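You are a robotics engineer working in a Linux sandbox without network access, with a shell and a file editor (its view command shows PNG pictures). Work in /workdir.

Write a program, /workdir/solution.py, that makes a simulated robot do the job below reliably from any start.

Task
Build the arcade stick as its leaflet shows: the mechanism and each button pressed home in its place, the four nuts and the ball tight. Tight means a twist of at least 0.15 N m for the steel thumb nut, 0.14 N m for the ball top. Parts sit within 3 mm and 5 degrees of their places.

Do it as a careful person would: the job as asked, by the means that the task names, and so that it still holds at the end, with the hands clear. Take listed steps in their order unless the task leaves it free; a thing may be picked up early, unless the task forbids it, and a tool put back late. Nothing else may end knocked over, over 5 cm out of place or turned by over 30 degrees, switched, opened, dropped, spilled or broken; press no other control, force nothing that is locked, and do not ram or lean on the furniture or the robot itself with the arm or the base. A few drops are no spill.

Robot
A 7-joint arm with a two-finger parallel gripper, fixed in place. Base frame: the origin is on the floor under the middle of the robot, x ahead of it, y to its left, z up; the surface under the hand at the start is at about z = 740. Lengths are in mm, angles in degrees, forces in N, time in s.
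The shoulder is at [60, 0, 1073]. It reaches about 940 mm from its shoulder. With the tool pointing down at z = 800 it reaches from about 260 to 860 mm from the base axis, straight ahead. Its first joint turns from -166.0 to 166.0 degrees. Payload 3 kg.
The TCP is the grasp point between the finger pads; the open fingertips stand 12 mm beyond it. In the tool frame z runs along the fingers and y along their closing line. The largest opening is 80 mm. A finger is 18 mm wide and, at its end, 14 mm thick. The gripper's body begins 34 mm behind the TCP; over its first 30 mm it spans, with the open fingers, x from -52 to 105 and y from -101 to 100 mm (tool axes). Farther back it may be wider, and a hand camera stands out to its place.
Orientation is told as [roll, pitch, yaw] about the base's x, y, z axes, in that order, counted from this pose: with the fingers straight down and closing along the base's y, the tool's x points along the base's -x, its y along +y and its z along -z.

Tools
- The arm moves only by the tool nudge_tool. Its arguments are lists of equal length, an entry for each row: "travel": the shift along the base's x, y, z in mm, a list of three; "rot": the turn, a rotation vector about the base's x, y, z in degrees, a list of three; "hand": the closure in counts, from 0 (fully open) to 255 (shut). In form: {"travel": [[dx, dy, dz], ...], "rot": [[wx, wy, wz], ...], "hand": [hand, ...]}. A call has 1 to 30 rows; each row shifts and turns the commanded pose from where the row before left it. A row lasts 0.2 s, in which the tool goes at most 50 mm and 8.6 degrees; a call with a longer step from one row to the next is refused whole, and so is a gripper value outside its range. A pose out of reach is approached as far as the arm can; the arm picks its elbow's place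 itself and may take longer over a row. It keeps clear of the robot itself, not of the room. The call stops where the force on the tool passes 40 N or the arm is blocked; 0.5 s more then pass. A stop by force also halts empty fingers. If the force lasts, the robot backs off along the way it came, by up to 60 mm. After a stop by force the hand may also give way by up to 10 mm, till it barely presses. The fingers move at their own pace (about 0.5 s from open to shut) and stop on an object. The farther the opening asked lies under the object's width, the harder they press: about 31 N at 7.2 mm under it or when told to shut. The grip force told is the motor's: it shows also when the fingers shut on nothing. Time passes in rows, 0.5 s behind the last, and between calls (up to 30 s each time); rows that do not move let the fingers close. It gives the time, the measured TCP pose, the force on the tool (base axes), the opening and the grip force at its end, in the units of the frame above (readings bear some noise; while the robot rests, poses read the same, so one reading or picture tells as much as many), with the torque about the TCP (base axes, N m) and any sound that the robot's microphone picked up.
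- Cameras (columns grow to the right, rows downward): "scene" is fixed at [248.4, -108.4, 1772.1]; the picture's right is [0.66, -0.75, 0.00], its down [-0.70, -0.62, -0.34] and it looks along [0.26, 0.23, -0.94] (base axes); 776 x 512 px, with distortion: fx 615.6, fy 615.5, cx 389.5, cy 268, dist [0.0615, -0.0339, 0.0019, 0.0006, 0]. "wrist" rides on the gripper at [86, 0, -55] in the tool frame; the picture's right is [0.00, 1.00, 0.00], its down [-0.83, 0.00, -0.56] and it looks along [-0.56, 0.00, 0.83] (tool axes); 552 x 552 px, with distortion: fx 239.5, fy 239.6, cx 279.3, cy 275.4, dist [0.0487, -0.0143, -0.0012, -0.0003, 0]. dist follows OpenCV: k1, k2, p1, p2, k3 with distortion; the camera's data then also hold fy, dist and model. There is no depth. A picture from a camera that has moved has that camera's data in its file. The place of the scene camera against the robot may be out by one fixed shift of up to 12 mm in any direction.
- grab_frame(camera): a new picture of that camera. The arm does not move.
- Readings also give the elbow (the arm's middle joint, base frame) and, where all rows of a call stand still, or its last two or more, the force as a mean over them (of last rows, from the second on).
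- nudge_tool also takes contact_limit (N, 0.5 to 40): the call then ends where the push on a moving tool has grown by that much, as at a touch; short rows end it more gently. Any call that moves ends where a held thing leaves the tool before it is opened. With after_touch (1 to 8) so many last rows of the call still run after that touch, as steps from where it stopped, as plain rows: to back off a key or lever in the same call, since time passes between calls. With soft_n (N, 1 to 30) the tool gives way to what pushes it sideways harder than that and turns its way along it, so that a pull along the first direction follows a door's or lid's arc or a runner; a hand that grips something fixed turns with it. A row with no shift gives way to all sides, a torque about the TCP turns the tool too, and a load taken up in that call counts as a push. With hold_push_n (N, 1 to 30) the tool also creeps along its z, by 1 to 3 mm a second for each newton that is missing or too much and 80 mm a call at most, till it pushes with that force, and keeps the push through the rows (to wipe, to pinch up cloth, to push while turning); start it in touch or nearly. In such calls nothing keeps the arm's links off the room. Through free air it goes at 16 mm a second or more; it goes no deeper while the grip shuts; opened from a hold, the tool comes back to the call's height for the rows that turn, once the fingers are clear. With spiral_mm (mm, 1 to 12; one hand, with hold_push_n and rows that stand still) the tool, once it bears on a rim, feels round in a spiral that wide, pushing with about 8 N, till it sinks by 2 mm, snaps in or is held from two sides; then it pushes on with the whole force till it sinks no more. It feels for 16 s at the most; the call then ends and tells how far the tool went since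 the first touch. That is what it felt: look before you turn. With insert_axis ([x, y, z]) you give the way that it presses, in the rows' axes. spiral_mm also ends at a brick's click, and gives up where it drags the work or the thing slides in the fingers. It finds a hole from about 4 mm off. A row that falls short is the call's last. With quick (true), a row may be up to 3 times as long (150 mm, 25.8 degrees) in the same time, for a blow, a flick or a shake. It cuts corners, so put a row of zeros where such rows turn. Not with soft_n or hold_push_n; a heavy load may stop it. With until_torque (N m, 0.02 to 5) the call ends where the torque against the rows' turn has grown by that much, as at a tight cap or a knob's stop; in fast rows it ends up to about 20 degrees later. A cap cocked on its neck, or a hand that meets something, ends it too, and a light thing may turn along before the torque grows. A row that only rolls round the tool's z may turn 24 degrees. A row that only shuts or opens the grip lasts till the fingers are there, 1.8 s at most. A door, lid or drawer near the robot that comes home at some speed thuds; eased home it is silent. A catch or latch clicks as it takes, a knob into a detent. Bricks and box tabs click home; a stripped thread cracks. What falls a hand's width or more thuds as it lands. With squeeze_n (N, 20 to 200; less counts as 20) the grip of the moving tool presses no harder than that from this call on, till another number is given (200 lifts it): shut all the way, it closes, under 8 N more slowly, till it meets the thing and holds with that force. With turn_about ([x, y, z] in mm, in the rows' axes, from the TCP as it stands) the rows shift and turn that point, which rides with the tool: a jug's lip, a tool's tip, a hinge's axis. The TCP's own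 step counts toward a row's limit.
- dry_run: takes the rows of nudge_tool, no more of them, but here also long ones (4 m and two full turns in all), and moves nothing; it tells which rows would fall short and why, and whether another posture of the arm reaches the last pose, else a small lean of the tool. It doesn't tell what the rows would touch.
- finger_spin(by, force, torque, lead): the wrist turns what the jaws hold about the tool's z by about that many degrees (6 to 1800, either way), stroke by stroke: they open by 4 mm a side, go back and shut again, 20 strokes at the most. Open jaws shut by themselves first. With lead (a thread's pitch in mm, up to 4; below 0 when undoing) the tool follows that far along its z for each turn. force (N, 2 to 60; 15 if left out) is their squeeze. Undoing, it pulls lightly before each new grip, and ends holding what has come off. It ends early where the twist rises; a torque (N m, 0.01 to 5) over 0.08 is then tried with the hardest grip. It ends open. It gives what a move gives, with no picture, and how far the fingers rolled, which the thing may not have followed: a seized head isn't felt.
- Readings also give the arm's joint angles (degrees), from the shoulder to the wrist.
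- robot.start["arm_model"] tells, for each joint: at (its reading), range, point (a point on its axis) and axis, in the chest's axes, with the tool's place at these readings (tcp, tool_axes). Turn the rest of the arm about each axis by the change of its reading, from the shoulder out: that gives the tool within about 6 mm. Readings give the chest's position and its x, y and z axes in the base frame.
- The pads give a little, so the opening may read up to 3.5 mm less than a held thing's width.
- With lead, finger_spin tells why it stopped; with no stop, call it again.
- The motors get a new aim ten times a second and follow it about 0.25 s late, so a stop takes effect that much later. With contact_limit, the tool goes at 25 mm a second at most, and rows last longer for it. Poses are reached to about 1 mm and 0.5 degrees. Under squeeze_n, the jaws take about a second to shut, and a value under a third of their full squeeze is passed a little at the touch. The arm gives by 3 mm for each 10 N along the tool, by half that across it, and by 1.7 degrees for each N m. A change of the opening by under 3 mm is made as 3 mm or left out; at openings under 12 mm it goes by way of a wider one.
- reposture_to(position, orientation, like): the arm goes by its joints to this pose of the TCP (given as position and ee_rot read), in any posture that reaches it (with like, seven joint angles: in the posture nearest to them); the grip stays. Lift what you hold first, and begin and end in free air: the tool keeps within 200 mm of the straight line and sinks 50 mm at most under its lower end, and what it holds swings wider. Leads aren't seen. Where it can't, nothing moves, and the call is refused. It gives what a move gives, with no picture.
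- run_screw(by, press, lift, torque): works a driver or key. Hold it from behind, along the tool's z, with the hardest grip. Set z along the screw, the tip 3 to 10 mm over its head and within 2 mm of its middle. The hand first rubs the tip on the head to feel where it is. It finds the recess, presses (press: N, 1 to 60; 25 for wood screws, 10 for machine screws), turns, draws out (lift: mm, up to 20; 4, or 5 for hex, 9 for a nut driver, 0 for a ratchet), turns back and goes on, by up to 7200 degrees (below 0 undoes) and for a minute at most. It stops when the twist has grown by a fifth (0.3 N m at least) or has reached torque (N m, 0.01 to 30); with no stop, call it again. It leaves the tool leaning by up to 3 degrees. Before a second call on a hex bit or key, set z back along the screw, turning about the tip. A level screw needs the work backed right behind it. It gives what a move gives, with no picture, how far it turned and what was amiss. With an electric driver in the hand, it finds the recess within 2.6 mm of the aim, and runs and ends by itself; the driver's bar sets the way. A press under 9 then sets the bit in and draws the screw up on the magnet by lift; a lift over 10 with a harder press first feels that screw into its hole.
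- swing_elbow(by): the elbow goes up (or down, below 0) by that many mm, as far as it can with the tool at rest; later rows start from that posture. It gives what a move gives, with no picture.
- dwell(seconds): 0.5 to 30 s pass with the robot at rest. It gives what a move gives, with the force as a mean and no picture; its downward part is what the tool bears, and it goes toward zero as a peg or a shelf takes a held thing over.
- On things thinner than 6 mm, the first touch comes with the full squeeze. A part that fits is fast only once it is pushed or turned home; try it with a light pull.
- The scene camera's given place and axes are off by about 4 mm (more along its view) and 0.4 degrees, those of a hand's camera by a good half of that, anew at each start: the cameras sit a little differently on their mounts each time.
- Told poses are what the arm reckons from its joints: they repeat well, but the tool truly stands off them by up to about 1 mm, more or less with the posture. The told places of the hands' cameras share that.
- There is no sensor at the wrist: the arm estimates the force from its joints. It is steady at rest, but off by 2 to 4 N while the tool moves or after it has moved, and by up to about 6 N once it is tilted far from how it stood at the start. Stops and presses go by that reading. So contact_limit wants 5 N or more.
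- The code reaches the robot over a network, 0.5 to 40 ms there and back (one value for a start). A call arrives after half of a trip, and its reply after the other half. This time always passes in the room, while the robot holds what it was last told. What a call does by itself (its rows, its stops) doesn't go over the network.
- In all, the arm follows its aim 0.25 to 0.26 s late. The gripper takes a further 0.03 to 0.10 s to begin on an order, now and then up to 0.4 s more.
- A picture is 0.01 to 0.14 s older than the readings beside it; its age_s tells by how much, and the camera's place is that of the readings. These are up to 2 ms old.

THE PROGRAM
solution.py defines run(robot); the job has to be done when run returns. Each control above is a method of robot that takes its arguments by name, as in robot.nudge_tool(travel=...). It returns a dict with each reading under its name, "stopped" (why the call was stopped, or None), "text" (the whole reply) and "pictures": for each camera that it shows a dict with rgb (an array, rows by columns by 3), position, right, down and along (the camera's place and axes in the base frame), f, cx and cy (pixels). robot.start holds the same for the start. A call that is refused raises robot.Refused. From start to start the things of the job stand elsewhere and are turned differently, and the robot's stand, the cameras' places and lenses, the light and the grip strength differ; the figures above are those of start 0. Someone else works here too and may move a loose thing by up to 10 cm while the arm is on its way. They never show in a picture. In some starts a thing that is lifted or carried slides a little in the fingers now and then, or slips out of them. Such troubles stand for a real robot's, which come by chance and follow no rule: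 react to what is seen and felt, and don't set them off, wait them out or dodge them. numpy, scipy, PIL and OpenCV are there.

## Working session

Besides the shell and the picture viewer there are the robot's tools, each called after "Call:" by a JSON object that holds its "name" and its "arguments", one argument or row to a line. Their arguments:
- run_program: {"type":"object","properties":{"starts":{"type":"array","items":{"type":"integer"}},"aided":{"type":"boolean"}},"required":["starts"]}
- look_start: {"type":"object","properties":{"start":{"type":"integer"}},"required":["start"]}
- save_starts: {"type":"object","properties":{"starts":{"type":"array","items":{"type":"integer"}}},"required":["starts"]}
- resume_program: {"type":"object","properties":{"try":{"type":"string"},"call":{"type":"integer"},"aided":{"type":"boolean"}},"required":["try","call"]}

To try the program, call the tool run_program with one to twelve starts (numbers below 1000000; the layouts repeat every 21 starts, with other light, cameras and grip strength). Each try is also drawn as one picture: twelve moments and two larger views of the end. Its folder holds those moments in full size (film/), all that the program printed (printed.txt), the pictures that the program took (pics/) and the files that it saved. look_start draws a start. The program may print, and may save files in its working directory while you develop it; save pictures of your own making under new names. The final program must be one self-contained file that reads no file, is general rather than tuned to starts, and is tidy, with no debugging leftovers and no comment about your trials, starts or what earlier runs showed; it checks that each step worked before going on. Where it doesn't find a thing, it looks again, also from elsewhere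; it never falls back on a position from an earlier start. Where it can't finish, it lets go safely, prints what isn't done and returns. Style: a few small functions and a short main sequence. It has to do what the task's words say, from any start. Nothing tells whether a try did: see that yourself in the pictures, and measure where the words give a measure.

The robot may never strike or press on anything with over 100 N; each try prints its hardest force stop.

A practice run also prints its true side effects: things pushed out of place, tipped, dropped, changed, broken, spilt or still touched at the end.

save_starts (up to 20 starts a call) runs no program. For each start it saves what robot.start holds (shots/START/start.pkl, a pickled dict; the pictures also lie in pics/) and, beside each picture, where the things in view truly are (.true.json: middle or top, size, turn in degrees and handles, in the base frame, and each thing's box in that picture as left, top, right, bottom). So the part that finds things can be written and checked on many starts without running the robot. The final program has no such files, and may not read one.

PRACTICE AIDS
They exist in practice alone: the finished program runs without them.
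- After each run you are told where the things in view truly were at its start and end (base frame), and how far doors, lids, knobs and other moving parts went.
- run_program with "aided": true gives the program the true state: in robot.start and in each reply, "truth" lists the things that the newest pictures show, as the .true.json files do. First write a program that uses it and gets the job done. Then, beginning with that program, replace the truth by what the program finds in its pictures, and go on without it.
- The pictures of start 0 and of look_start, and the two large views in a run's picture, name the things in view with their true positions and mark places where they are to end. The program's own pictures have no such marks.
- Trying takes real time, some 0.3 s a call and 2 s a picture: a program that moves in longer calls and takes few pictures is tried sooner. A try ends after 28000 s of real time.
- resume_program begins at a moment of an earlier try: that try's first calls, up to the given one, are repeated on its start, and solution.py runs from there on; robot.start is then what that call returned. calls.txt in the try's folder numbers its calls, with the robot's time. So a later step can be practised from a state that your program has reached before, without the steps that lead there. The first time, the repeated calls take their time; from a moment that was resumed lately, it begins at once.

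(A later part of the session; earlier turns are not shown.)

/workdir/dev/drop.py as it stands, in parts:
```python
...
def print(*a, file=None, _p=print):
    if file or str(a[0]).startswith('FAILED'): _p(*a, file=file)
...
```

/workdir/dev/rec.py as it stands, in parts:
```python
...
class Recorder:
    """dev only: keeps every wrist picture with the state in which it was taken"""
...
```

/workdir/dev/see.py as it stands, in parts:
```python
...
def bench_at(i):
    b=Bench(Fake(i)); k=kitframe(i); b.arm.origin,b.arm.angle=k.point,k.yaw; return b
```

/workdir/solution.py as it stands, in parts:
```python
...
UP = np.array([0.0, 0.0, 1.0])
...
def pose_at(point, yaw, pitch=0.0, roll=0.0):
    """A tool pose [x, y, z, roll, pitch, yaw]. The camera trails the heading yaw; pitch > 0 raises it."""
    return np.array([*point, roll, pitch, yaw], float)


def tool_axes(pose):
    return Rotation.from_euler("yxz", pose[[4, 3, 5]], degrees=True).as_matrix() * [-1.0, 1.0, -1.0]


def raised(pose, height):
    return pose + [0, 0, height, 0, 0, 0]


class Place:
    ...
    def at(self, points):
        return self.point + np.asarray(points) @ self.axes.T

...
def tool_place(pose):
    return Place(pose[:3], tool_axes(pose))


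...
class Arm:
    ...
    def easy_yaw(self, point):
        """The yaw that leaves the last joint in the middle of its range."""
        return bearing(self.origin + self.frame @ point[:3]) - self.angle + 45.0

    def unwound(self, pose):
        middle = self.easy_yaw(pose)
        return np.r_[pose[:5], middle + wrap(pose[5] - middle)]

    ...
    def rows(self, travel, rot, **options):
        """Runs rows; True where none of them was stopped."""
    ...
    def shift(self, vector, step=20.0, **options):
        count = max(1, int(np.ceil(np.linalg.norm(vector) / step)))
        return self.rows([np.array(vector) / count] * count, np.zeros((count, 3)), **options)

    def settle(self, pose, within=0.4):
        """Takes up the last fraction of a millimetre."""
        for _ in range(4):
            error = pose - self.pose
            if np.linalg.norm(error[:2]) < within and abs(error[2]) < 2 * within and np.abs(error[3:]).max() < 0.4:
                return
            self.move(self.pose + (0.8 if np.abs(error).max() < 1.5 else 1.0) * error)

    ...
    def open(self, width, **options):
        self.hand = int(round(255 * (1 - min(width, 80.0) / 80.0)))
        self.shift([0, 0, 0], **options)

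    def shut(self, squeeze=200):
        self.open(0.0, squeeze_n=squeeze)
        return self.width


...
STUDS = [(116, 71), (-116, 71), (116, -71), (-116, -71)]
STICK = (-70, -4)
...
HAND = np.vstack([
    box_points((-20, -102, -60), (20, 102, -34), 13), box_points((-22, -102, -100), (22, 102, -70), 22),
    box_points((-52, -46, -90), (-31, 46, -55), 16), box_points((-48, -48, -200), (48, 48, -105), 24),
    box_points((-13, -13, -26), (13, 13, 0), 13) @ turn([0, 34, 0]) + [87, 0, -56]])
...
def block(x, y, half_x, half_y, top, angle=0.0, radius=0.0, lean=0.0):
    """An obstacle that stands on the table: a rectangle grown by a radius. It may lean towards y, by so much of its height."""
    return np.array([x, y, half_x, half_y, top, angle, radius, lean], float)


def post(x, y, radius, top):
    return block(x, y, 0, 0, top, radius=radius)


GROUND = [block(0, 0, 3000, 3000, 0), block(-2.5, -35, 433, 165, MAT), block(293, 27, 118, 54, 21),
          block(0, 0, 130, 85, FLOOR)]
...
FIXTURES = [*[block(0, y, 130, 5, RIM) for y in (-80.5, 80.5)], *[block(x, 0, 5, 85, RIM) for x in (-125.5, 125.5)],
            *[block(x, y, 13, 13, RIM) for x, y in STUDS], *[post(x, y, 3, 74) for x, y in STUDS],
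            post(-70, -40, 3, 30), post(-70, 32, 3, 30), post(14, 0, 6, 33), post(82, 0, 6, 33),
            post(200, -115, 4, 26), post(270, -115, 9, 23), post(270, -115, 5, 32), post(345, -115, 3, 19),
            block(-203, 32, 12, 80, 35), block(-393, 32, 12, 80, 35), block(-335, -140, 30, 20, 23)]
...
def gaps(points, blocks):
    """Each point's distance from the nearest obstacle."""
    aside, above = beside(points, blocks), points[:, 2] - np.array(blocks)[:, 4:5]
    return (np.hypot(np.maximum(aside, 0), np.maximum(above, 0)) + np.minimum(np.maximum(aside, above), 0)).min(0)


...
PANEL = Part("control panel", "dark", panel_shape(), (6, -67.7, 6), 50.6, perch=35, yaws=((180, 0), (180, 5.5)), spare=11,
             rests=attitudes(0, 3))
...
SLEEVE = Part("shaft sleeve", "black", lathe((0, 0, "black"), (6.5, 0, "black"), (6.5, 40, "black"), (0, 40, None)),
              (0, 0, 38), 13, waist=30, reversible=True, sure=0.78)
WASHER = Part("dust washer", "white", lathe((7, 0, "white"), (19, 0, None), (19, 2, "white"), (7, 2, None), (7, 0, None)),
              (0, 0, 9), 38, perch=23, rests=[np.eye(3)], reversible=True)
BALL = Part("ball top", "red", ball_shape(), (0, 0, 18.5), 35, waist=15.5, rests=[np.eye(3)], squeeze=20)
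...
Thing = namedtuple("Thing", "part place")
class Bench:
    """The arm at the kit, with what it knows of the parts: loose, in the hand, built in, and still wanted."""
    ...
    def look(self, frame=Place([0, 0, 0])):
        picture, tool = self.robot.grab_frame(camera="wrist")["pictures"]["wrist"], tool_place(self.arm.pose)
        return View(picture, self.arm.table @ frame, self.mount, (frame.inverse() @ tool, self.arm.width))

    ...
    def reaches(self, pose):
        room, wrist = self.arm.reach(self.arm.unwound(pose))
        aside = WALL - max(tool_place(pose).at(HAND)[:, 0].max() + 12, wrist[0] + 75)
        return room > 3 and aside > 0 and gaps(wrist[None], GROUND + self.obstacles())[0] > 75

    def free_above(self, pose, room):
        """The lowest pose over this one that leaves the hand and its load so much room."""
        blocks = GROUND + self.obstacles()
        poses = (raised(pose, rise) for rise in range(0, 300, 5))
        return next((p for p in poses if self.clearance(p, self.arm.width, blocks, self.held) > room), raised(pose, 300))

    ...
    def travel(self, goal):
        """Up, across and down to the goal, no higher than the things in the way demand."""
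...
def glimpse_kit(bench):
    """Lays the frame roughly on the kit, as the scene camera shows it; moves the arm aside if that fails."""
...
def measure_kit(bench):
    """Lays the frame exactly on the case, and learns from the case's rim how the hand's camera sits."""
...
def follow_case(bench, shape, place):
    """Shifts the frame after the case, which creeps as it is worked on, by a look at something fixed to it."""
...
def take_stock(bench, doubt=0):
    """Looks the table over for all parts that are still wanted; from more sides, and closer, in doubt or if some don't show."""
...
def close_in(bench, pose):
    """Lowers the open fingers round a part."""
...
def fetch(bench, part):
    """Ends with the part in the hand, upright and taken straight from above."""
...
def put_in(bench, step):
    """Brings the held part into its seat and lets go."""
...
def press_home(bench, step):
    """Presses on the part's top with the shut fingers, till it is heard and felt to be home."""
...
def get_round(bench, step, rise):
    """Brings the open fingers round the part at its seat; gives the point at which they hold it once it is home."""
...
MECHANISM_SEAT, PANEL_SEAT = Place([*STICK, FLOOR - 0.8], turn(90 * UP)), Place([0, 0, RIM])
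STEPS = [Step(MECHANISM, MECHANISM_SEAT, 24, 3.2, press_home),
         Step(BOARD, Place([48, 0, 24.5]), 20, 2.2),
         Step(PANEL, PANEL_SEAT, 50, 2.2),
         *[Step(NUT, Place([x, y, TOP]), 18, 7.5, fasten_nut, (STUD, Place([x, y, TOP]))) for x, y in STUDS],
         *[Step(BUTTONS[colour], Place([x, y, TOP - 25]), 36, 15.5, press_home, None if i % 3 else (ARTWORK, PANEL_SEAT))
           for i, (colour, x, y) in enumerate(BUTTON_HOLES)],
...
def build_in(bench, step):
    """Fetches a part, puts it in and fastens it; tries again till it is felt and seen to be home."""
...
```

```bash
cd /workdir; ls runs | grep -E "^04[5-7]"; cat dev/ballx3.py
```

```text
045_start0
045_start1
045_start10
045_start12
045_start13
045_start14
045_start15
045_start17
045_start2
045_start7
045_start8
045_start9
046_start0
046_start1
046_start10
046_start12
046_start13
046_start15
046_start17
046_start2
046_start3
046_start6
046_start7
046_start9
047_start0
047_start1
047_start10
047_start12
047_start13
047_start14
047_start17
047_start2
047_start4
047_start5
047_start7
047_start9


import time, traceback
class Ear(Recorder):
    sounds = ''
    def __getattr__(self, name):
        call = Recorder.__getattr__(self, name)
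        def run(**k):
            r = call(**k); self.sounds += ''.join(w[0].upper() for w in re.findall(r'snap|pop', ''.join(re.findall(r'heard:.*', r.get('text', ''))))); return r
        return run
def run(robot):
    robot = Ear(robot); b = robot.bench = Bench(robot); a = b.arm; t0 = time.time()
    rng = np.random.default_rng(int(abs(sum(robot.start['position'])) * 10) + 1); step = STEPS[17]
    def mark(c): robot.sounds += c
    def out(*x): s, robot.sounds = robot.sounds, ''; log('X', *x, '[' + s + ']', a.clip, round(time.time() - t0))
    def own(V, sign, z):
        ang = {'hold10': 240, 'hold20': 240, 'soft': 240, 'slow60': 60, 'hold120': 120}[V]; y0 = a.easy_yaw(a.pose) + sign * 120; rolled = 0; F = []
        for k in range(240 // ang):
            p = pose_at([*STICK, z - sign * k * ang / 360], y0); a.move(p); a.settle(p, 0.4); F0 = np.array(a.reply['contact_force']); a.shut(20); mark('g'); y = a.pose[5]
            if V == 'slow60': a.shift(-3 * UP, step=3.0); a.rows([-sign * ang / 360 / 30 * UP] * 30, [-sign * 2 * UP] * 30)
            else:
                n = ang // 15; opt = dict(hold10=dict(hold_push_n=10, soft_n=2), hold120=dict(hold_push_n=10, soft_n=2), hold20=dict(hold_push_n=20, soft_n=1), soft=dict(soft_n=1))[V]
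                a.rows(np.zeros((n, 3)) if V != 'hold10' else [-sign * ang / 360 / n * UP] * n, [-sign * 15 * UP] * n, **opt)
            mark('r'); F.append(np.round((np.array(a.reply['contact_force']) - F0) @ a.frame)); rolled += y - a.pose[5]; pos = a.pose[:5]
            a.open(47, squeeze_n=200); mark('o')
            if a.clip == 'pop': break
        return rolled, F[-1], pos
    try:
        glimpse_kit(b); measure_kit(b); take_stock(b); build_in(b, STEPS[0]); out('ready')
        follow_case(b, MECHANISM.shape.above(30), MECHANISM_SEAT); fetch(b, BALL); put_in(b, step); out('put')
        get_round(b, step, 4); t1 = time.time(); turned, sign = 0, 1
        while time.time() - t1 < 600 and a.clip != 'pop':
            sign = -1 if turned > 950 else 1 if turned < 500 else sign
            V = rng.choice(['hold10', 'hold20', 'soft', 'slow60', 'hold120'] + ['fs15', 'fs4', 'fs15', 'fs4'] * (sign > 0)); z = 119 - turned / 360
            if V[:2] == 'fs':
                p = pose_at([*STICK, z], a.pose[5]); a.move(p); a.settle(p, 0.4)
                r = a.note(robot.finger_spin(by=240, force=int(V[2:]), torque=0.15, lead=1.0)); mark('f'); e = extra(a); a.open(47, squeeze_n=200); mark('o')
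                turned += float(re.findall(r'rolled: (-?[\d.]+)', e)[0]); out('spin', V, round(turned), e)
            else:
                rolled, F, pos = own(V, sign, z); turned += rolled; out('spin', V, round(turned), round(rolled), F, pos)
    except Exception as e:
        log('FAILED', traceback.format_exc()); print('FAILED', e)
```

```bash
cd /workdir && for n in 63 66 67 68 69 71 74 78 79 81 82 83; do echo "== $n"; sed -n '/^step 17/,$p' runs/048_start$n/log.txt | grep -E "heard|dabbed|spin|wring|caught|TROUBLE" | cut -c1-150; done
```

```text
== 63
   dabbed 6.1 [-0.5  0.6] [-1.6, -0.6, 0.7] False
   dabbed 5.1 [0.3 0.5] [-2.2, -3.0, 1.7] False
   ~ finger_spin ['heard: pop']
   spin [-70.3  -3.1 117.2] heard: pop | fingers rolled: 170.0 | strokes: 2 | stopped: it has come off its thread and is still held 17.9
   ~ nudge_tool ['heard: snap']
   spin [-70.5  -3.9 118. ] fingers rolled: 900.0 | strokes: 6 0.0
   spin [-70.3  -3.7 116.6] fingers rolled: 312.0 | strokes: 4 | stopped: the twist at the wrist rose to the torque asked for 0.0
   wring 0.37 0.12 = 0.25 [-70.5  -3.9 114.9]
== 66
   dabbed 4.4 [ 0.1 -0.2] [-1.4, -1.3, 0.0] False
   ~ finger_spin ['heard: pop']
   spin [-70.1  -4.8 116.7] heard: pop | fingers rolled: 549.0 | strokes: 5 | stopped: it has come off its thread and is still held 16.2
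   ~ nudge_tool ['heard: snap']
   spin [-70.6  -4.5 114.7] fingers rolled: 874.0 | strokes: 8 | stopped: the twist at the wrist rose to the torque asked for 0.0
   wring 0.23 -0.03 = 0.26 [-70.   -4.8 114.9]
== 67
   ~ nudge_tool ['heard: pop']
   dabbed 5.4 [-0.1 -0.4] [0.5, -0.8, 0.6] False
   ~ nudge_tool ['heard: snap']
   spin [-69.8  -4.2 115.5] fingers rolled: 1060.0 | strokes: 7 0.1
   spin [-69.6  -4.3 117.1] fingers rolled: 364.0 | strokes: 5 | stopped: the twist at the wrist rose to the torque asked for 0.1
   wring 0.48 0.15 = 0.33 [-69.9  -4.3 115.3]
== 68
   ~ nudge_tool ['heard: snap']
   push [-69.6  -3.5 114.6] [-0.4, -1.9, 22.5] heard: snap
   dabbed 4.4 [0.7 0.2] [1.8, -1.8, -1.9] False
   spin [-68.7  -4.5 115.2] fingers rolled: 1040.0 | strokes: 7 0.1
   spin [-69.2  -4.1 116.4] fingers rolled: 390.0 | strokes: 5 | stopped: the twist at the wrist rose to the torque asked for 0.0
   wring 0.49 0.12 = 0.37 [-70.5  -4.1 115.1]
== 69
   ~ nudge_tool ['heard: pop']
   dabbed 4.7 [ 0.3 -0. ] [0.8, 0.5, 0.1] False
   ~ nudge_tool ['heard: snap']
   spin [-69.4  -4.  115.7] fingers rolled: 1070.0 | strokes: 7 0.0
   spin [-69.4  -4.1 116.8] fingers rolled: 311.0 | strokes: 4 | stopped: the twist at the wrist rose to the torque asked for 0.1
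   wring 0.06 -0.22 = 0.28 [-69.1  -4.1 114.8]
== 71
   ~ nudge_tool ['heard: pop']
   dabbed 5.3 [-0.5 -0.2] [-1.8, 0.2, 1.7] False
   ~ nudge_tool ['heard: snap']
   spin [-70.   -4.1 115.7] fingers rolled: 1060.0 | strokes: 7 0.0
   spin [-70.4  -4.3 116.7] fingers rolled: 364.0 | strokes: 5 | stopped: the twist at the wrist rose to the torque asked for 0.1
   wring 0.24 -0.2 = 0.44 [-70.5  -4.1 114.8]
== 74
   dabbed 4.5 [0.1 0. ] [0.4, -2.8, -0.3] False
   spin [-70.   -4.1 116.1] fingers rolled: 1060.0 | strokes: 7 0.1
   ~ finger_spin ['heard: pop']
   spin [-69.7  -3.5 117.7] heard: pop | fingers rolled: 111.0 | strokes: 2 | stopped: it has come off its thread and is still held 19.1
   ~ nudge_tool ['heard: snap']
   spin [-70.   -4.1 116.9] fingers rolled: 255.0 | strokes: 4 | stopped: the twist at the wrist rose to the torque asked for 0.0
   wring 0.68 0.19 = 0.49 [-70.3  -3.9 115. ]
== 78
   ~ nudge_tool ['heard: snap']
   push [-70.8  -4.5 115.4] [-2.1, 0.5, 21.3] heard: snap
   dabbed 4.3 [-0.3 -0.4] [-1.8, 0.1, 0.1] False
   ~ finger_spin ['heard: pop']
   spin [-69.3  -4.5 116.6] heard: pop | fingers rolled: 414.0 | strokes: 4 | stopped: it has come off its thread and is still held 18.5
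   ~ nudge_tool ['heard: snap']
   ~ finger_spin ['heard: pop']
   spin [-69.5  -4.3 116.2] heard: pop | fingers rolled: 850.0 | strokes: 6 | stopped: it has come off its thread and is still held 16.6
   ~ nudge_tool ['heard: snap']
   spin [-69.6  -4.2 117.6] fingers rolled: 129.0 | strokes: 3 | stopped: the twist at the wrist rose to the torque asked for 0.1
   wring 0.15 -0.1 = 0.25 [-69.6  -4.2 115. ]
== 79
   dabbed 6.4 [-0.2  0.2] [0.6, -2.6, 5.2] False
   dabbed 6.4 [-0.4  0.3] [0.0, -3.3, 7.0] False
   dabbed 5.2 [0.8 0. ] [-0.7, -1.6, -2.3] False
   ~ finger_spin ['heard: pop']
   spin [-68.9  -3.9 118.1] heard: pop | fingers rolled: 134.0 | strokes: 2 | stopped: it has come off its thread and is still held 16.1
   ~ nudge_tool ['heard: snap']
   ~ finger_spin ['heard: pop']
   spin [-70.2  -3.9 117. ] heard: pop | fingers rolled: 580.0 | strokes: 4 | stopped: it has come off its thread and is still held 15.8
   ~ nudge_tool ['heard: snap']
   spin [-68.9  -3.6 115.5] fingers rolled: 672.0 | strokes: 6 | stopped: the twist at the wrist rose to the torque asked for 0.1
   wring 0.37 0.07 = 0.3 [-70.2  -4.2 115.8]
== 81
  TROUBLE there is no way to take the ball top upright [ 380.5 -160.7   67.1    0.    51.   -45.1]  43.0
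   dabbed 4.1 [0.2 0.3] [-0.6, -1.7, -0.5] False
   spin [-69.8  -3.4 115.1] fingers rolled: 1060.0 | strokes: 7 0.1
   ~ finger_spin ['heard: pop']
   spin [-70.5  -4.8 117. ] heard: pop | fingers rolled: 111.0 | strokes: 2 | stopped: it has come off its thread and is still held 19.0
   ~ nudge_tool ['heard: snap']
   spin [-70.4  -3.9 117.1] fingers rolled: 254.0 | strokes: 4 | stopped: the twist at the wrist rose to the torque asked for 0.0
   wring 0.32 -0.13 = 0.45 [-70.2  -3.9 114.5]
== 82
   ~ nudge_tool ['heard: pop']
   dabbed 4.4 [ 0.3 -0.3] [-1.8, 0.3, 0.5] False
   ~ nudge_tool ['heard: snap']
   ~ finger_spin ['heard: pop']
   spin [-71.   -4.  117.8] heard: pop | fingers rolled: 190.0 | strokes: 2 | stopped: it has come off its thread and is still held 19.6
   ~ nudge_tool ['heard: snap']
   ~ finger_spin ['heard: pop']
   spin [-70.5  -4.1 117.2] heard: pop | fingers rolled: 360.0 | strokes: 3 | stopped: it has come off its thread and is still held 17.0
   ~ nudge_tool ['heard: snap']
   spin [-70.4  -4.1 114.8] fingers rolled: 852.0 | strokes: 7 | stopped: the twist at the wrist rose to the torque asked for 0.1
   wring 0.52 0.13 = 0.39 [-69.7  -3.7 115.3]
== 83
   dabbed 4.5 [ 0.3 -0.3] [-2.8, -2.0, 0.5] False
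   ~ finger_spin ['heard: pop']
   spin [-69.9  -4.8 117. ] heard: pop | fingers rolled: 420.0 | strokes: 4 | stopped: it has come off its thread and is still held 20.6
   ~ nudge_tool ['heard: snap']
   spin [-70.4  -4.2 116.4] fingers rolled: 1000.0 | strokes: 7 0.0
   spin [-69.9  -4.1 118.1] fingers rolled: 2.0 | strokes: 2 | stopped: the twist at the wrist rose to the torque asked for 0.2
   wring 0.36 0.08 = 0.28 [-70.4  -4.5 115.2]
```

```bash
cd /workdir && sed -n 1,80p dev/ballx.py | cut -c1-330; for n in 0 1 2 7; do echo == $n; grep "^X" runs/045_start$n/log.txt | cut -c1-170 | head -24; done
```

```text
import time
class Ear(Recorder):
    sounds = ''
    def __getattr__(self, name):
        call = Recorder.__getattr__(self, name)
        def run(**k):
            r = call(**k); self.sounds += ''.join(w[0].upper() for w in re.findall(r'snap|pop', ''.join(re.findall(r'heard:.*', r.get('text', ''))))); return r
        return run
def upturn(bench):
    thing = next_thing(bench, NUT)
    for _ in range(3):
        real = examine(bench, thing, 0)
        if not real or real.place.tilt > 150: break
        lie = Thing(NUT, real.place @ Place(11 * UP, turn([180, 0, 0]))); bench.loose = [lie if t is real else t for t in bench.loose]
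        grip = choose_grip(bench, lie); log('  lie take', show(lie.place), grip and grip.pose)
        if not grip: break
        take(bench, lie, grip); set_down(bench)
        thing = bench.loose[-1] = Thing(NUT, bench.loose[-1].place @ Place(11 * UP, turn([180, 0, 0])))
    mine = min((t for t in bench.loose if t.part is NUT), key=lambda t: np.linalg.norm(t.place.point - thing.place.point))
    other = Part('thumb nut', 'steel', NUT.shape, NUT.grip, 20)
    bench.loose = [Thing(other, t.place) if t.part is NUT and t is not mine else t for t in bench.loose]
def run(robot):
    import traceback
    robot = Ear(robot); b = robot.bench = Bench(robot); a = b.arm; t0 = time.time()
    seed = int(abs(sum(robot.start['position'])) * 10); rng = np.random.default_rng(seed); step = STEPS[17]
    flip = seed % 2
    def mark(c): robot.sounds += c
    def out(*x): s, robot.sounds = robot.sounds, ''; log('X', *x, '[' + s + ']', a.clip, round(time.time() - t0))
    def mech():
        b.look(); return [(t['name'][:4], t['centre'][2], t['tilt']) for t in robot.truth if t['name'][:4] in ('joys', 'ball')]
    def still(n=2): a.rows(np.zeros((n, 3)), np.zeros((n, 3)))
    def centre(z, yaw=None): 
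        p = pose_at([*b.spot, z], a.pose[5] if yaw is None else yaw); a.move(p); a.settle(p, 0.3)
    def remedies(z):
        log('X  state', mech())
        for name in ['wiggle', 'press', 'presswiggle', 'lift', 'press', 'wiggle'][::1 if rng.random() < 0.6 else -1]:
            centre(z); a.shut(200); mark('g')
            if 'press' in name: a.shift(-8 * UP, step=2.0); mark('d')
            if 'wiggle' in name: a.shift([3, 0, 0], step=1.0); mark('w')
            if 'lift' in name: a.shift(4 * UP, step=1.0); mark('u')
            still(); a.open(47, squeeze_n=200); still(); centre(z)
            out(' remedy', name, mech())
            if a.clip == 'snap': return
    def undo(n, z):
        for stroke in range(n):
            a.open(47); a.move(pose_at([*b.spot, z + 0.72 * stroke], a.easy_yaw(a.pose) - 130)); a.shut(); a.rows([0.06 * UP] * 12, [22 * UP] * 12)
        b.held, b.placed = Thing(BALL, tool_place(pose_at(BALL.grip, 0)).inverse()), []
        ok = a.shift(16 * UP, step=2.0, contact_limit=6); out('undo', ok)
        if not ok: undo(2, z + 2)
    try:
        glimpse_kit(b); measure_kit(b); take_stock(b); build_in(b, STEPS[0]); out('ready', 'flip', flip)
        t1 = time.time()
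        while time.time() - t1 < (660 if flip else 1100):
            try:
                if a.clip == 'pop':
                    if b.held: set_down(b)
                    press_home(b, STEPS[0]); out('pressed')
                if not b.held:
                    follow_case(b, MECHANISM.shape.above(30), MECHANISM_SEAT); fetch(b, BALL)
                pose = over_seat(b, step); L = rng.choice(['cur', 'soft', 'deep', 'short']); robot.sounds = ''
                if L in ('soft', 'short'): a.shut(20)
                h = lower(b, pose, {'cur': -3, 'soft': -3, 'deep': 0.5, 'short': -4.7}[L], 30); F = a.reply['contact_force']; mark('l')
                b.spot = a.pose[:2] if h < 5.2 else pose[:2]
                if h > 5.3:
                    out('lower', L, round(h, 1), F, 'HIGH'); a.shift(12 * UP, step=2.0); out('up')
                    if a.clip != 'pop': set_down(b)
                    continue
                b.held = None; a.open(47, squeeze_n=200); still(); out('lower', L, round(h, 1), F)
                b.spot = np.array(STICK, float)
                if a.clip == 'pop': remedies(118)
                turns = 1
                if a.clip == 'snap':
                    V = rng.choice(['fs15', 'fs4', 'own120', 'own240', 'hold240', 'own240flat']); turns = 4; centre(118)
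                    if V[:2] == 'fs':
                        a.note(robot.finger_spin(by=720, force=int(V[2:]), torque=0.15 if V == 'fs15' else 0.07, lead=1.0)); e = extra(a); mark('f'); a.open(47, squeeze_n=200); still(); out('spin', V, e)
                    else:
                        ang = int(re.findall(r'\d+', V)[0])
                        for k in range(720 // ang):
== 0
X ready flip 0 [S] snap 267
X lower short 4.6 [0.7, -1.1, -1.3] [l] snap 300
X spin own120 [-70.4  -3.6 116.9   0.3   0.  157.6] [('joys', 801.0, 0), ('ball', 855.0, 0)] [grogrogrogrogrogro] snap 340
X nudge 0.8 90 0.0 0 [ 0.5 -3.8  1.1] [gds] snap 346
X nudge 2.5 0 6.0 1 [-4.2 -0.7 -0.4] [gdsb] snap 354
X nudge 2.5 90 6.0 1 [-0.7 -5.4  1.7] [gdPsbS] snap 360
X nudge 2.5 90 -1.5 0 [ 2.2 -6.9  1.9] [gds] snap 367
X nudge 2.5 180 3.0 0 [4.4 0.7 0.3] [gds] snap 372
X nudge 0.8 270 3.0 1 [-1.5  2.  -0.9] [gdsb] snap 379
X undo True [PS] snap 423
X lower deep 4.2 [-4.7, -1.6, 9.2] [l] snap 432
X spin fs4 fingers rolled: 470.0 | strokes: 11 [f] snap 488
X nudge 0.8 180 6.0 0 [ 3.  -0.9  0.7] [gds] snap 493
X nudge 1.5 0 -1.5 1 [-2.8  0.5 -0.7] [gdsb] snap 498
X nudge 0.8 90 -1.5 1 [ 0.8 -4.5  0.2] [gdsb] snap 503
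X nudge 2.5 0 6.0 1 [-6.   1.8 -1.2] [gdsb] snap 511
X nudge 2.5 0 3.0 1 [-5.8  0.7  0.8] [gdsb] snap 517
X nudge 2.5 90 -1.5 1 [ 1.4 -8.6  1.6] [gdsb] snap 522
X undo True [] snap 562
X lower cur 5.3 [-3.3, 0.2, 6.3] [l] snap 570
X spin hold240 [-70.7  -4.9 117.7  -0.1  -0.2  37.5] [('joys', 801.0, 0), ('ball', 855.0, 0)] [grogrogro] snap 600
X nudge 1.5 270 0.0 0 [-0.3  4.3  0. ] [gds] snap 606
X nudge 1.5 90 3.0 0 [ 0.3 -4.   1.1] [gds] snap 613
X nudge 2.5 180 -1.5 1 [ 5.4 -4.2  1.1] [gdsb] snap 622
== 1
X ready flip 0 [S] snap 286
X lower deep 3.6 [0.5, -4.2, 11.1] [PlS] snap 317
X spin own240 [-69.5  -3.5 117.1   0.    0.   36.1] [('joys', 801.0, 0), ('ball', 855.0, 0)] [grogrogPrSo] snap 348
X nudge 1.5 270 6.0 0 [-0.7  3.9 -1. ] [gds] snap 353
X nudge 1.5 180 0.0 0 [ 2.8 -1.   0.6] [gds] snap 359
X nudge 1.5 90 -1.5 1 [ 1.1 -5.  -0.1] [gdsb] snap 367
X nudge 2.5 0 0.0 0 [-3.3  1.9 -0.4] [gdPsS] snap 373
X nudge 1.5 180 6.0 1 [ 2.8 -1.2  0.6] [gdsb] snap 381
X nudge 0.8 0 0.0 1 [-1.8  2.3  0. ] [gdsb] snap 389
X undo True [P] pop 432
X pressed [S] snap 447
X lower cur 3.9 [0.4, -0.2, 3.0] [Pl] pop 477
X  state [('joys', 801.0, 0), ('ball', 857.0, 0)]
X  remedy wiggle [('joys', 801.0, 0), ('ball', 857.0, 0)] [gw] pop 485
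X  remedy press [('joys', 801.0, 0), ('ball', 857.0, 0)] [gd] pop 493
X  remedy lift [('joys', 802.0, 0), ('ball', 859.0, 0)] [gu] pop 500
X  remedy presswiggle [('joys', 802.0, 0), ('ball', 859.0, 0)] [gdw] pop 509
X  remedy press [('joys', 802.0, 0), ('ball', 859.0, 0)] [gd] pop 517
X  remedy wiggle [('joys', 802.0, 0), ('ball', 859.0, 0)] [gw] pop 524
X undo False [] pop 537
X undo True [] pop 553
X pressed [S] snap 567
X lower short 4.7 [-0.5, -2.9, 2.0] [l] snap 601
X spin fs4 fingers rolled: 720.0 | strokes: 6 [f] snap 639
== 2
X ready flip 1 [S] snap 279
X lower short 5.7 [1.0, -1.8, 0.3] HIGH [l] snap 399
X up [] snap 401
X lower deep 4.3 [-3.5, -3.3, 10.2] [l] snap 439
X spin fs15 heard: pop | fingers rolled: 111.0 | strokes: 2 | stopped: it has come off its thread and is still held [PfS] snap 448
X nudge 2.5 90 6.0 1 [ 0.8 -3.7  0.7] [gdsb] snap 456
X nudge 1.5 180 6.0 0 [ 3.1 -0.7  0.5] [gds] snap 462
X nudge 1.5 90 -1.5 0 [-1.1 -2.7 -0.1] [gds] snap 467
X nudge 1.5 0 -1.5 0 [-1.   0.8  1. ] [PgdsS] snap 473
X nudge 1.5 90 -1.5 0 [ 1.1 -4.6  0.8] [gds] snap 479
X nudge 1.5 180 0.0 1 [ 2.7 -0.7  0.2] [gdsb] snap 486
X undo True [] snap 523
X lower deep 6.4 [-5.4, -3.6, 12.9] HIGH [l] snap 529
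X up [] snap 531
X lower deep 4.2 [-3.1, -4.2, 10.2] [l] snap 567
X spin own120 [-70.2  -3.3 117.2   0.    0.  159.9] [('joys', 801.0, 0), ('ball', 855.0, 0)] [grogrogrogrogrogro] snap 618
X nudge 1.5 270 -1.5 0 [-1.4  4.2 -1.1] [gds] snap 625
X nudge 0.8 270 0.0 1 [-0.1 -0.1  0. ] [gdsb] snap 631
X nudge 2.5 270 3.0 1 [-0.5  6.1 -1.3] [gdsb] snap 640
X nudge 0.8 0 6.0 0 [-2.   2.4 -0.8] [gds] snap 646
X nudge 1.5 0 6.0 1 [-3.   0.4 -0.5] [gdsb] snap 654
X nudge 1.5 270 6.0 0 [1.2 1.2 1.7] [gds] snap 662
X undo True [] snap 702
X lower deep 5.4 [-6.1, -3.4, 10.3] HIGH [l] snap 710
== 7
X ready flip 0 [S] snap 299
X lower deep 4.5 [-1.6, -2.9, 8.4] [PlS] snap 333
X spin own120 [-70.7  -3.6 117.1   0.2  -0.3 147.4] [('joys', 801.0, 0), ('ball', 855.0, 0)] [grogrogrogrogrogro] snap 389
X nudge 2.5 90 0.0 1 [  1.6 -10.5   1.8] [gdsb] snap 397
X nudge 1.5 180 -1.5 1 [ 0.3 -1.8  1.9] [gdPsb] pop 404
X  state [('joys', 802.0, 0), ('ball', 857.0, 0)]
X  remedy wiggle [('joys', 802.0, 0), ('ball', 857.0, 0)] [gw] pop 411
X  remedy press [('joys', 802.0, 0), ('ball', 857.0, 0)] [gd] pop 419
X  remedy presswiggle [('joys', 802.0, 0), ('ball', 857.0, 0)] [gdw] pop 429
X  remedy lift [('joys', 802.0, 0), ('ball', 857.0, 0)] [gu] pop 437
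X  remedy press [('joys', 802.0, 0), ('ball', 857.0, 0)] [gd] pop 444
X  remedy wiggle [('joys', 802.0, 0), ('ball', 857.0, 0)] [gw] pop 452
X undo True [] pop 493
X pressed [S] snap 507
X lower short 4.1 [0.8, -2.0, 0.4] [l] snap 536
X spin fs4 fingers rolled: 123.0 | strokes: 5 | stopped: it has come off its thread and is still held [f] snap 556
X nudge 0.8 90 6.0 1 [ 0.5 -1.3  0.3] [PgdsbS] snap 564
X nudge 1.5 90 6.0 0 [-0.8 -3.5  1. ] [gds] snap 571
X nudge 2.5 270 -1.5 0 [-1.2  5.6 -3.9] [gds] snap 577
X nudge 0.8 0 3.0 1 [-1.5 -0.9  0.1] [gdsb] snap 585
X nudge 1.5 180 3.0 1 [ 2.6 -2.5  0.8] [gdsb] snap 592
X nudge 1.5 270 3.0 1 [-0.9  3.2 -0.8] [gdsb] snap 599
X undo True [P] pop 644
X pressed [S] snap 660
```

```bash
cd /workdir && cat runs/047_start*/log.txt | grep "^X spin" | python3 -c "
import sys,re,collections
c=collections.defaultdict(list)
for l in sys.stdin:
    v=l.split()[2]; s=re.findall(r'\[([a-zA-Z]*)\] (?:pop|snap|None)',l)[0]; c[v].append(s)
for v,s in c.items(): print(v,len(s),sum('P' in x for x in s),[x for x in s if 'P' in x])
"; cat runs/046_start*/log.txt | grep "^X" | cut -c1-140 | head -40
```

```text
slow60 39 10 ['PgrSogrogroPgrSo', 'Pgro', 'grogroPgrSogro', 'grogrogroPgro', 'Pgro', 'grogrogPrSogro', 'groPgrSogrogro', 'grogroPgrSogro', 'grogroPgrSogro', 'Pgro']
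hold10 30 3 ['PgrSo', 'gPrSo', 'gPrSo']
fs4 15 3 ['PfSo', 'PfSo', 'PfSo']
hold20 21 1 ['PgrSo']
hold120 28 1 ['Pgro']
fs15 25 1 ['PfSo']
soft 19 4 ['gPro', 'gPro', 'gPrSo', 'PgrSo']
X ready 295
X ball snap 471 [('joystick ', [582.0, 240.0, 801.0], 0), ('ball top', [582.0, 240.0, 853.0], 0)]
X fetched liar nut 565 [('steel thu', [461.0, 246.0, 756.0], 0), ('steel thu', [415.0, 330.0, 756.0], 180), ('steel thu', [467.0, 115.0, 756
X fetched thumb nut 751 [('steel thu', [461.0, 246.0, 756.0], 0), ('steel thu', [415.0, 330.0, 756.0], 0), ('steel thu', [467.0, 115.0, 756.
X ready 293
X fetched liar nut 797 [('steel thu', [197.0, 536.0, 756.0], 0), ('steel thu', [433.0, 222.0, 756.0], 180), ('steel thu', [266.0, 471.0, 756
X fetched thumb nut 872 [('steel thu', [197.0, 536.0, 756.0], 0), ('steel thu', [433.0, 222.0, 756.0], 0), ('steel thu', [266.0, 471.0, 756.
X ready 295
X ball snap 490 [('joystick ', [682.0, 190.0, 801.0], 0), ('ball top', [682.0, 190.0, 853.0], 0)]
X fetched liar nut 672 [('steel thu', [513.0, 281.0, 756.0], 180), ('steel thu', [572.0, 96.0, 756.0], 0)]
X fetched thumb nut 780 [('steel thu', [516.0, 279.0, 756.0], 0), ('steel thu', [572.0, 96.0, 756.0], 0)]
X ready 293
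X ball snap 484 [('joystick ', [347.0, 546.0, 801.0], 0), ('ball top', [347.0, 546.0, 853.0], 0)]
X fetched liar nut 599 [('steel thu', [173.0, 499.0, 756.0], 180), ('steel thu', [308.0, 426.0, 756.0], 0), ('steel thu', [317.0, 376.0, 756
X fetched thumb nut 728 [('steel thu', [173.0, 498.0, 756.0], 0), ('steel thu', [308.0, 426.0, 756.0], 0), ('steel thu', [317.0, 376.0, 756.
X ready 278
X TROUBLE there is no way to take the liar nut upright
X TROUBLE there is no way to take the liar nut upright
X TROUBLE there is no way to take the liar nut upright
X ready 380
X TROUBLE a move was stopped: stopped in row 9: the force on the tool passed its limit at 61 N (the readings are from after the stop); the c
X ready 396
X ball snap 572 [('joystick ', [383.0, 581.0, 801.0], 0), ('ball top', [383.0, 581.0, 853.0], 0)]
X fetched liar nut 717 [('steel thu', [201.0, 527.0, 756.0], 180), ('steel thu', [368.0, 448.0, 756.0], 0), ('steel thu', [379.0, 390.0, 756
X TROUBLE the thumb nut did not come up
X TROUBLE the thumb nut has slipped out
X ready 284
X ball snap 472 [('joystick ', [631.0, 290.0, 801.0], 0), ('ball top', [631.0, 290.0, 853.0], 0)]
X fetched liar nut 569 [('steel thu', [506.0, 282.0, 756.0], 0), ('steel thu', [490.0, 248.0, 756.0], 0), ('steel thu', [465.0, 0.0, 756.0],
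X fetched thumb nut 695 [('steel thu', [506.0, 282.0, 756.0], 0), ('steel thu', [490.0, 248.0, 756.0], 0), ('steel thu', [465.0, 0.0, 756.0]
X ready 302
X ball snap 576 [('joystick ', [312.0, 651.0, 801.0], 0), ('ball top', [312.0, 651.0, 853.0], 0)]
X fetched liar nut 763 [('steel thu', [209.0, 582.0, 756.0], 0), ('steel thu', [132.0, 598.0, 756.0], 180), ('steel thu', [345.0, 468.0, 756
X fetched thumb nut 831 [('steel thu', [209.0, 582.0, 756.0], 0), ('steel thu', [131.0, 597.0, 756.0], 0), ('steel thu', [345.0, 468.0, 756.
X ready 282
X ball snap 496 [('joystick ', [382.0, 580.0, 801.0], 0), ('ball top', [382.0, 580.0, 853.0], 0)]
X fetched liar nut 628 [('steel thu', [200.0, 526.0, 756.0], 180), ('steel thu', [392.0, 372.0, 756.0], 0)]
X fetched thumb nut 741 [('steel thu', [201.0, 527.0, 756.0], 0), ('steel thu', [392.0, 372.0, 756.0], 0)]
X ready 325
X ball snap 508 [('joystick ', [348.0, 545.0, 801.0], 0), ('ball top', [348.0, 545.0, 853.0], 0)]
```

```bash
cd /workdir && cat > dev/ballx4.py <<'E'


import time, traceback
class Ear(Recorder):
    sounds = ''
    def __getattr__(self, name):
        call = Recorder.__getattr__(self, name)
        def run(**k):
            r = call(**k); self.sounds += ''.join(w[0].upper() for w in re.findall(r'snap|pop', ''.join(re.findall(r'heard:.*', r.get('text', ''))))); return r
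        return run
def run(robot):
    robot = Ear(robot); b = robot.bench = Bench(robot); a = b.arm; t0 = time.time()
    rng = np.random.default_rng(int(abs(sum(robot.start['position'])) * 10) + 5); step = STEPS[17]
    def mark(c): robot.sounds += c
    def out(*x): s, robot.sounds = robot.sounds, ''; log('X', *x, '[' + s + ']', a.clip, round(time.time() - t0))
    def still(n=2): a.rows(np.zeros((n, 3)), np.zeros((n, 3)))
    def state():
        b.look(); return [(t['name'][:4], t['centre'][2], t['tilt']) for t in robot.truth or [] if t['name'][:4] in ('joys', 'ball', 'shaf')]
    def stroke(V, n, sign, point, squeeze=20):
        pose = pose_at(point, a.easy_yaw(point) + sign * 140); way = pose[5] - a.pose[5]; m = int(np.ceil(abs(way) / 23))
        if abs(way) > 10: a.rows(np.zeros((m, 3)), [way / m * UP] * m)
        a.settle(pose, 0.3); F0 = np.array(a.reply['contact_force']); p0 = a.pose; mark('b')
        a.open(35.3); mark('t'); a.shut(squeeze); mark('g'); y = a.pose[5]; p1 = a.pose
        if V == 'pre': a.shift(-3 * UP, step=1.5); mark('d')
        opt = dict(h20=dict(hold_push_n=20, soft_n=1), h10=dict(hold_push_n=10, soft_n=2)).get(V, {})
        a.rows(np.zeros((n, 3)) if opt else [-sign * 0.78 / n * UP] * n, [-sign * 280 / n * UP] * n, **opt); mark('r')
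        F = np.round((np.array(a.reply['contact_force']) - F0) @ a.frame); M = a.reply['moment'][2]; rolled = y - a.pose[5]; p2 = a.pose; stop = a.reply['stopped']
        if V != 'plain': a.shift((6 if V == 'h20' else 3) * UP); mark('u')
        a.open(47, squeeze_n=200); mark('o'); twist = M - a.reply['moment'][2]
        out('stroke', V, n, sign, round(rolled), 'T %.2f' % twist, F, (p1 - p0)[:2], (p2 - p0)[:5], (stop or '')[:40])
        return twist
    def by_sleeve():
        blocks = GROUND + [k for k in FIXTURES] + PANEL.blocks(PANEL_SEAT) + [post(x, y, 10, 78) for x, y in STUDS]; options = []
        for yaw, pitch in product(range(120, 290, 5), (58, 62, 66, 70)):
            pose = pose_at([*STICK, 82], yaw, pitch); pose[:3] -= 8 * tool_axes(pose)[:, 2]
            room = gaps(tool_place(pose).at(HAND), blocks).min()
            if room > 2.5 and b.reaches(pose) and b.reaches(raised(pose, 70)): options.append((min(room, 7) + 0.4 * pitch, room, pose))
        if not options: return out('no sleeve grip')
        _, room, pose = max(options, key=lambda o: o[0]); pose = a.unwound(pose)
        a.shift(40 * UP); a.open(52); b.placed = [Thing(BALL, step.seat)]
        b.travel(b.free_above(pose, 10)); close_in(b, pose); a.open(16); w = a.shut(); mark('g'); out('sleeve held', pose, round(room, 1), w); b.look()
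        F0 = np.array(a.reply['contact_force'])
        for k in range(6):
            a.shift(-(4 if k == 0 else 1.5) * UP, step=1.0); still(); out('sleeve push', a.pose[:3] - pose[:3], np.round((np.array(a.reply['contact_force']) - F0) @ a.frame))
            if a.clip == 'snap' or a.reply['contact_force'][2] - F0[2] > 30: break
        a.shift((2 + 1.5 * k) * UP, step=2.0); a.open(52); mark('o'); a.shift(70 * UP, step=8.0); out('sleeve done', state())
    try:
        glimpse_kit(b); measure_kit(b); take_stock(b)
        for k in (0, 2, 15, 16):
            build_in(b, STEPS[k])
            if k == 2: b.wanted = [SLEEVE, WASHER, BALL]
        out('ready')
        if a.clip == 'pop': press_home(b, STEPS[0])
        follow_case(b, *step.mark); fetch(b, BALL); put_in(b, step); out('put')
        point = get_round(b, step, 3); t1 = time.time(); turned = 0
        while time.time() - t1 < 480 and a.clip != 'pop':
            for k in range(7):
                V, n = rng.choice(['plain', 'pre', 'h20', 'h10']), int(rng.choice([12, 28]))
                twist = stroke(V, n, 1, point + max(0, 4 - turned / 360) * UP); turned += 280
                if a.clip == 'pop' or turned > 1400 and twist > 0.19: break
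            turned = 1425
            if time.time() - t1 > 450: break
            for k in range(4):
                if a.clip == 'pop': break
                V, n = rng.choice(['plain', 'pre', 'h20', 'h10']), int(rng.choice([12, 28]))
                stroke(V, n, -1, point + max(0, 4 - turned / 360) * UP, 20 if k else 25); turned -= 280
        out('strokes over', state())
        for k in range(8):
            if a.clip == 'pop': break
            a.settle(pose_at(point, a.pose[5])); a.shut(); a.shift([2.5, 0, 5]); still(); a.shift([-2.5, 0, -4]); a.open(47, squeeze_n=200); still(); out('forced')
        if a.clip == 'pop':
            out('popped', state()); by_sleeve()
    except Exception as e:
        log('FAILED', traceback.format_exc()); print('FAILED', e)
E
cat dev/build.sh; dev/build.sh dev/rec.py dev/ballx4.py; python3 -c "
import ast;ast.parse(open('solution.py').read())"; cat > /tmp/f.py <<'E'
exec(open('/workdir/dev/see.py').read())
for i in (0,1,2,7,9,10,12,13,14,17,4,5):
    b=bench_at(i); b.leaflet=block(-20,262,213,100,310,0,lean=.45)
    blocks = GROUND + [k for k in FIXTURES] + PANEL.blocks(PANEL_SEAT) + [post(x, y, 10, 78) for x, y in STUDS]; options=[]
    for yaw, pitch in product(range(120, 290, 5), (58, 62, 66, 70)):
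        pose = pose_at([*STICK, 82], yaw, pitch); pose[:3] -= 8 * tool_axes(pose)[:, 2]
        room = gaps(tool_place(pose).at(HAND), blocks).min()
        if room > 2.5 and b.reaches(pose) and b.reaches(raised(pose, 70)): options.append((min(room, 7) + 0.4 * pitch, room, pose))
    print(i,len(options),options and max(options,key=lambda o:o[0]))
E
python3 /tmp/f.py
```

```text
#!/bin/bash
# usage: build.sh [test file]  (a test file overrides run)
cd /workdir; cat dev/src/*.py > solution.py; for f in "$@"; do cat $f >> solution.py; done; python3 -m py_compile solution.py
0 17 (np.float64(30.85885377982888), np.float64(6.05885377982888), array([-77.04,  -3.38,  85.76,   0.  ,  62.  , 175.  ]))
1 14 (np.float64(30.85885377982888), np.float64(6.05885377982888), array([-77.04,  -3.38,  85.76,   0.  ,  62.  , 175.  ]))
2 16 (np.float64(30.85885377982888), np.float64(6.05885377982888), array([-77.04,  -3.38,  85.76,   0.  ,  62.  , 175.  ]))
7 17 (np.float64(30.85885377982888), np.float64(6.05885377982888), array([-77.04,  -3.38,  85.76,   0.  ,  62.  , 175.  ]))
9 17 (np.float64(30.85885377982888), np.float64(6.05885377982888), array([-77.04,  -3.38,  85.76,   0.  ,  62.  , 175.  ]))
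10 17 (np.float64(30.85885377982888), np.float64(6.05885377982888), array([-77.04,  -3.38,  85.76,   0.  ,  62.  , 175.  ]))
12 17 (np.float64(30.85885377982888), np.float64(6.05885377982888), array([-77.04,  -3.38,  85.76,   0.  ,  62.  , 175.  ]))
13 17 (np.float64(30.85885377982888), np.float64(6.05885377982888), array([-77.04,  -3.38,  85.76,   0.  ,  62.  , 175.  ]))
14 12 (np.float64(30.85885377982888), np.float64(6.05885377982888), array([-77.04,  -3.38,  85.76,   0.  ,  62.  , 175.  ]))
17 17 (np.float64(30.85885377982888), np.float64(6.05885377982888), array([-77.04,  -3.38,  85.76,   0.  ,  62.  , 175.  ]))
4 9 (np.float64(30.85885377982888), np.float64(6.05885377982888), array([-77.06,  -4.  ,  85.76,   0.  ,  62.  , 180.  ]))
5 17 (np.float64(30.85885377982888), np.float64(6.05885377982888), array([-77.04,  -3.38,  85.76,   0.  ,  62.  , 175.  ]))
```

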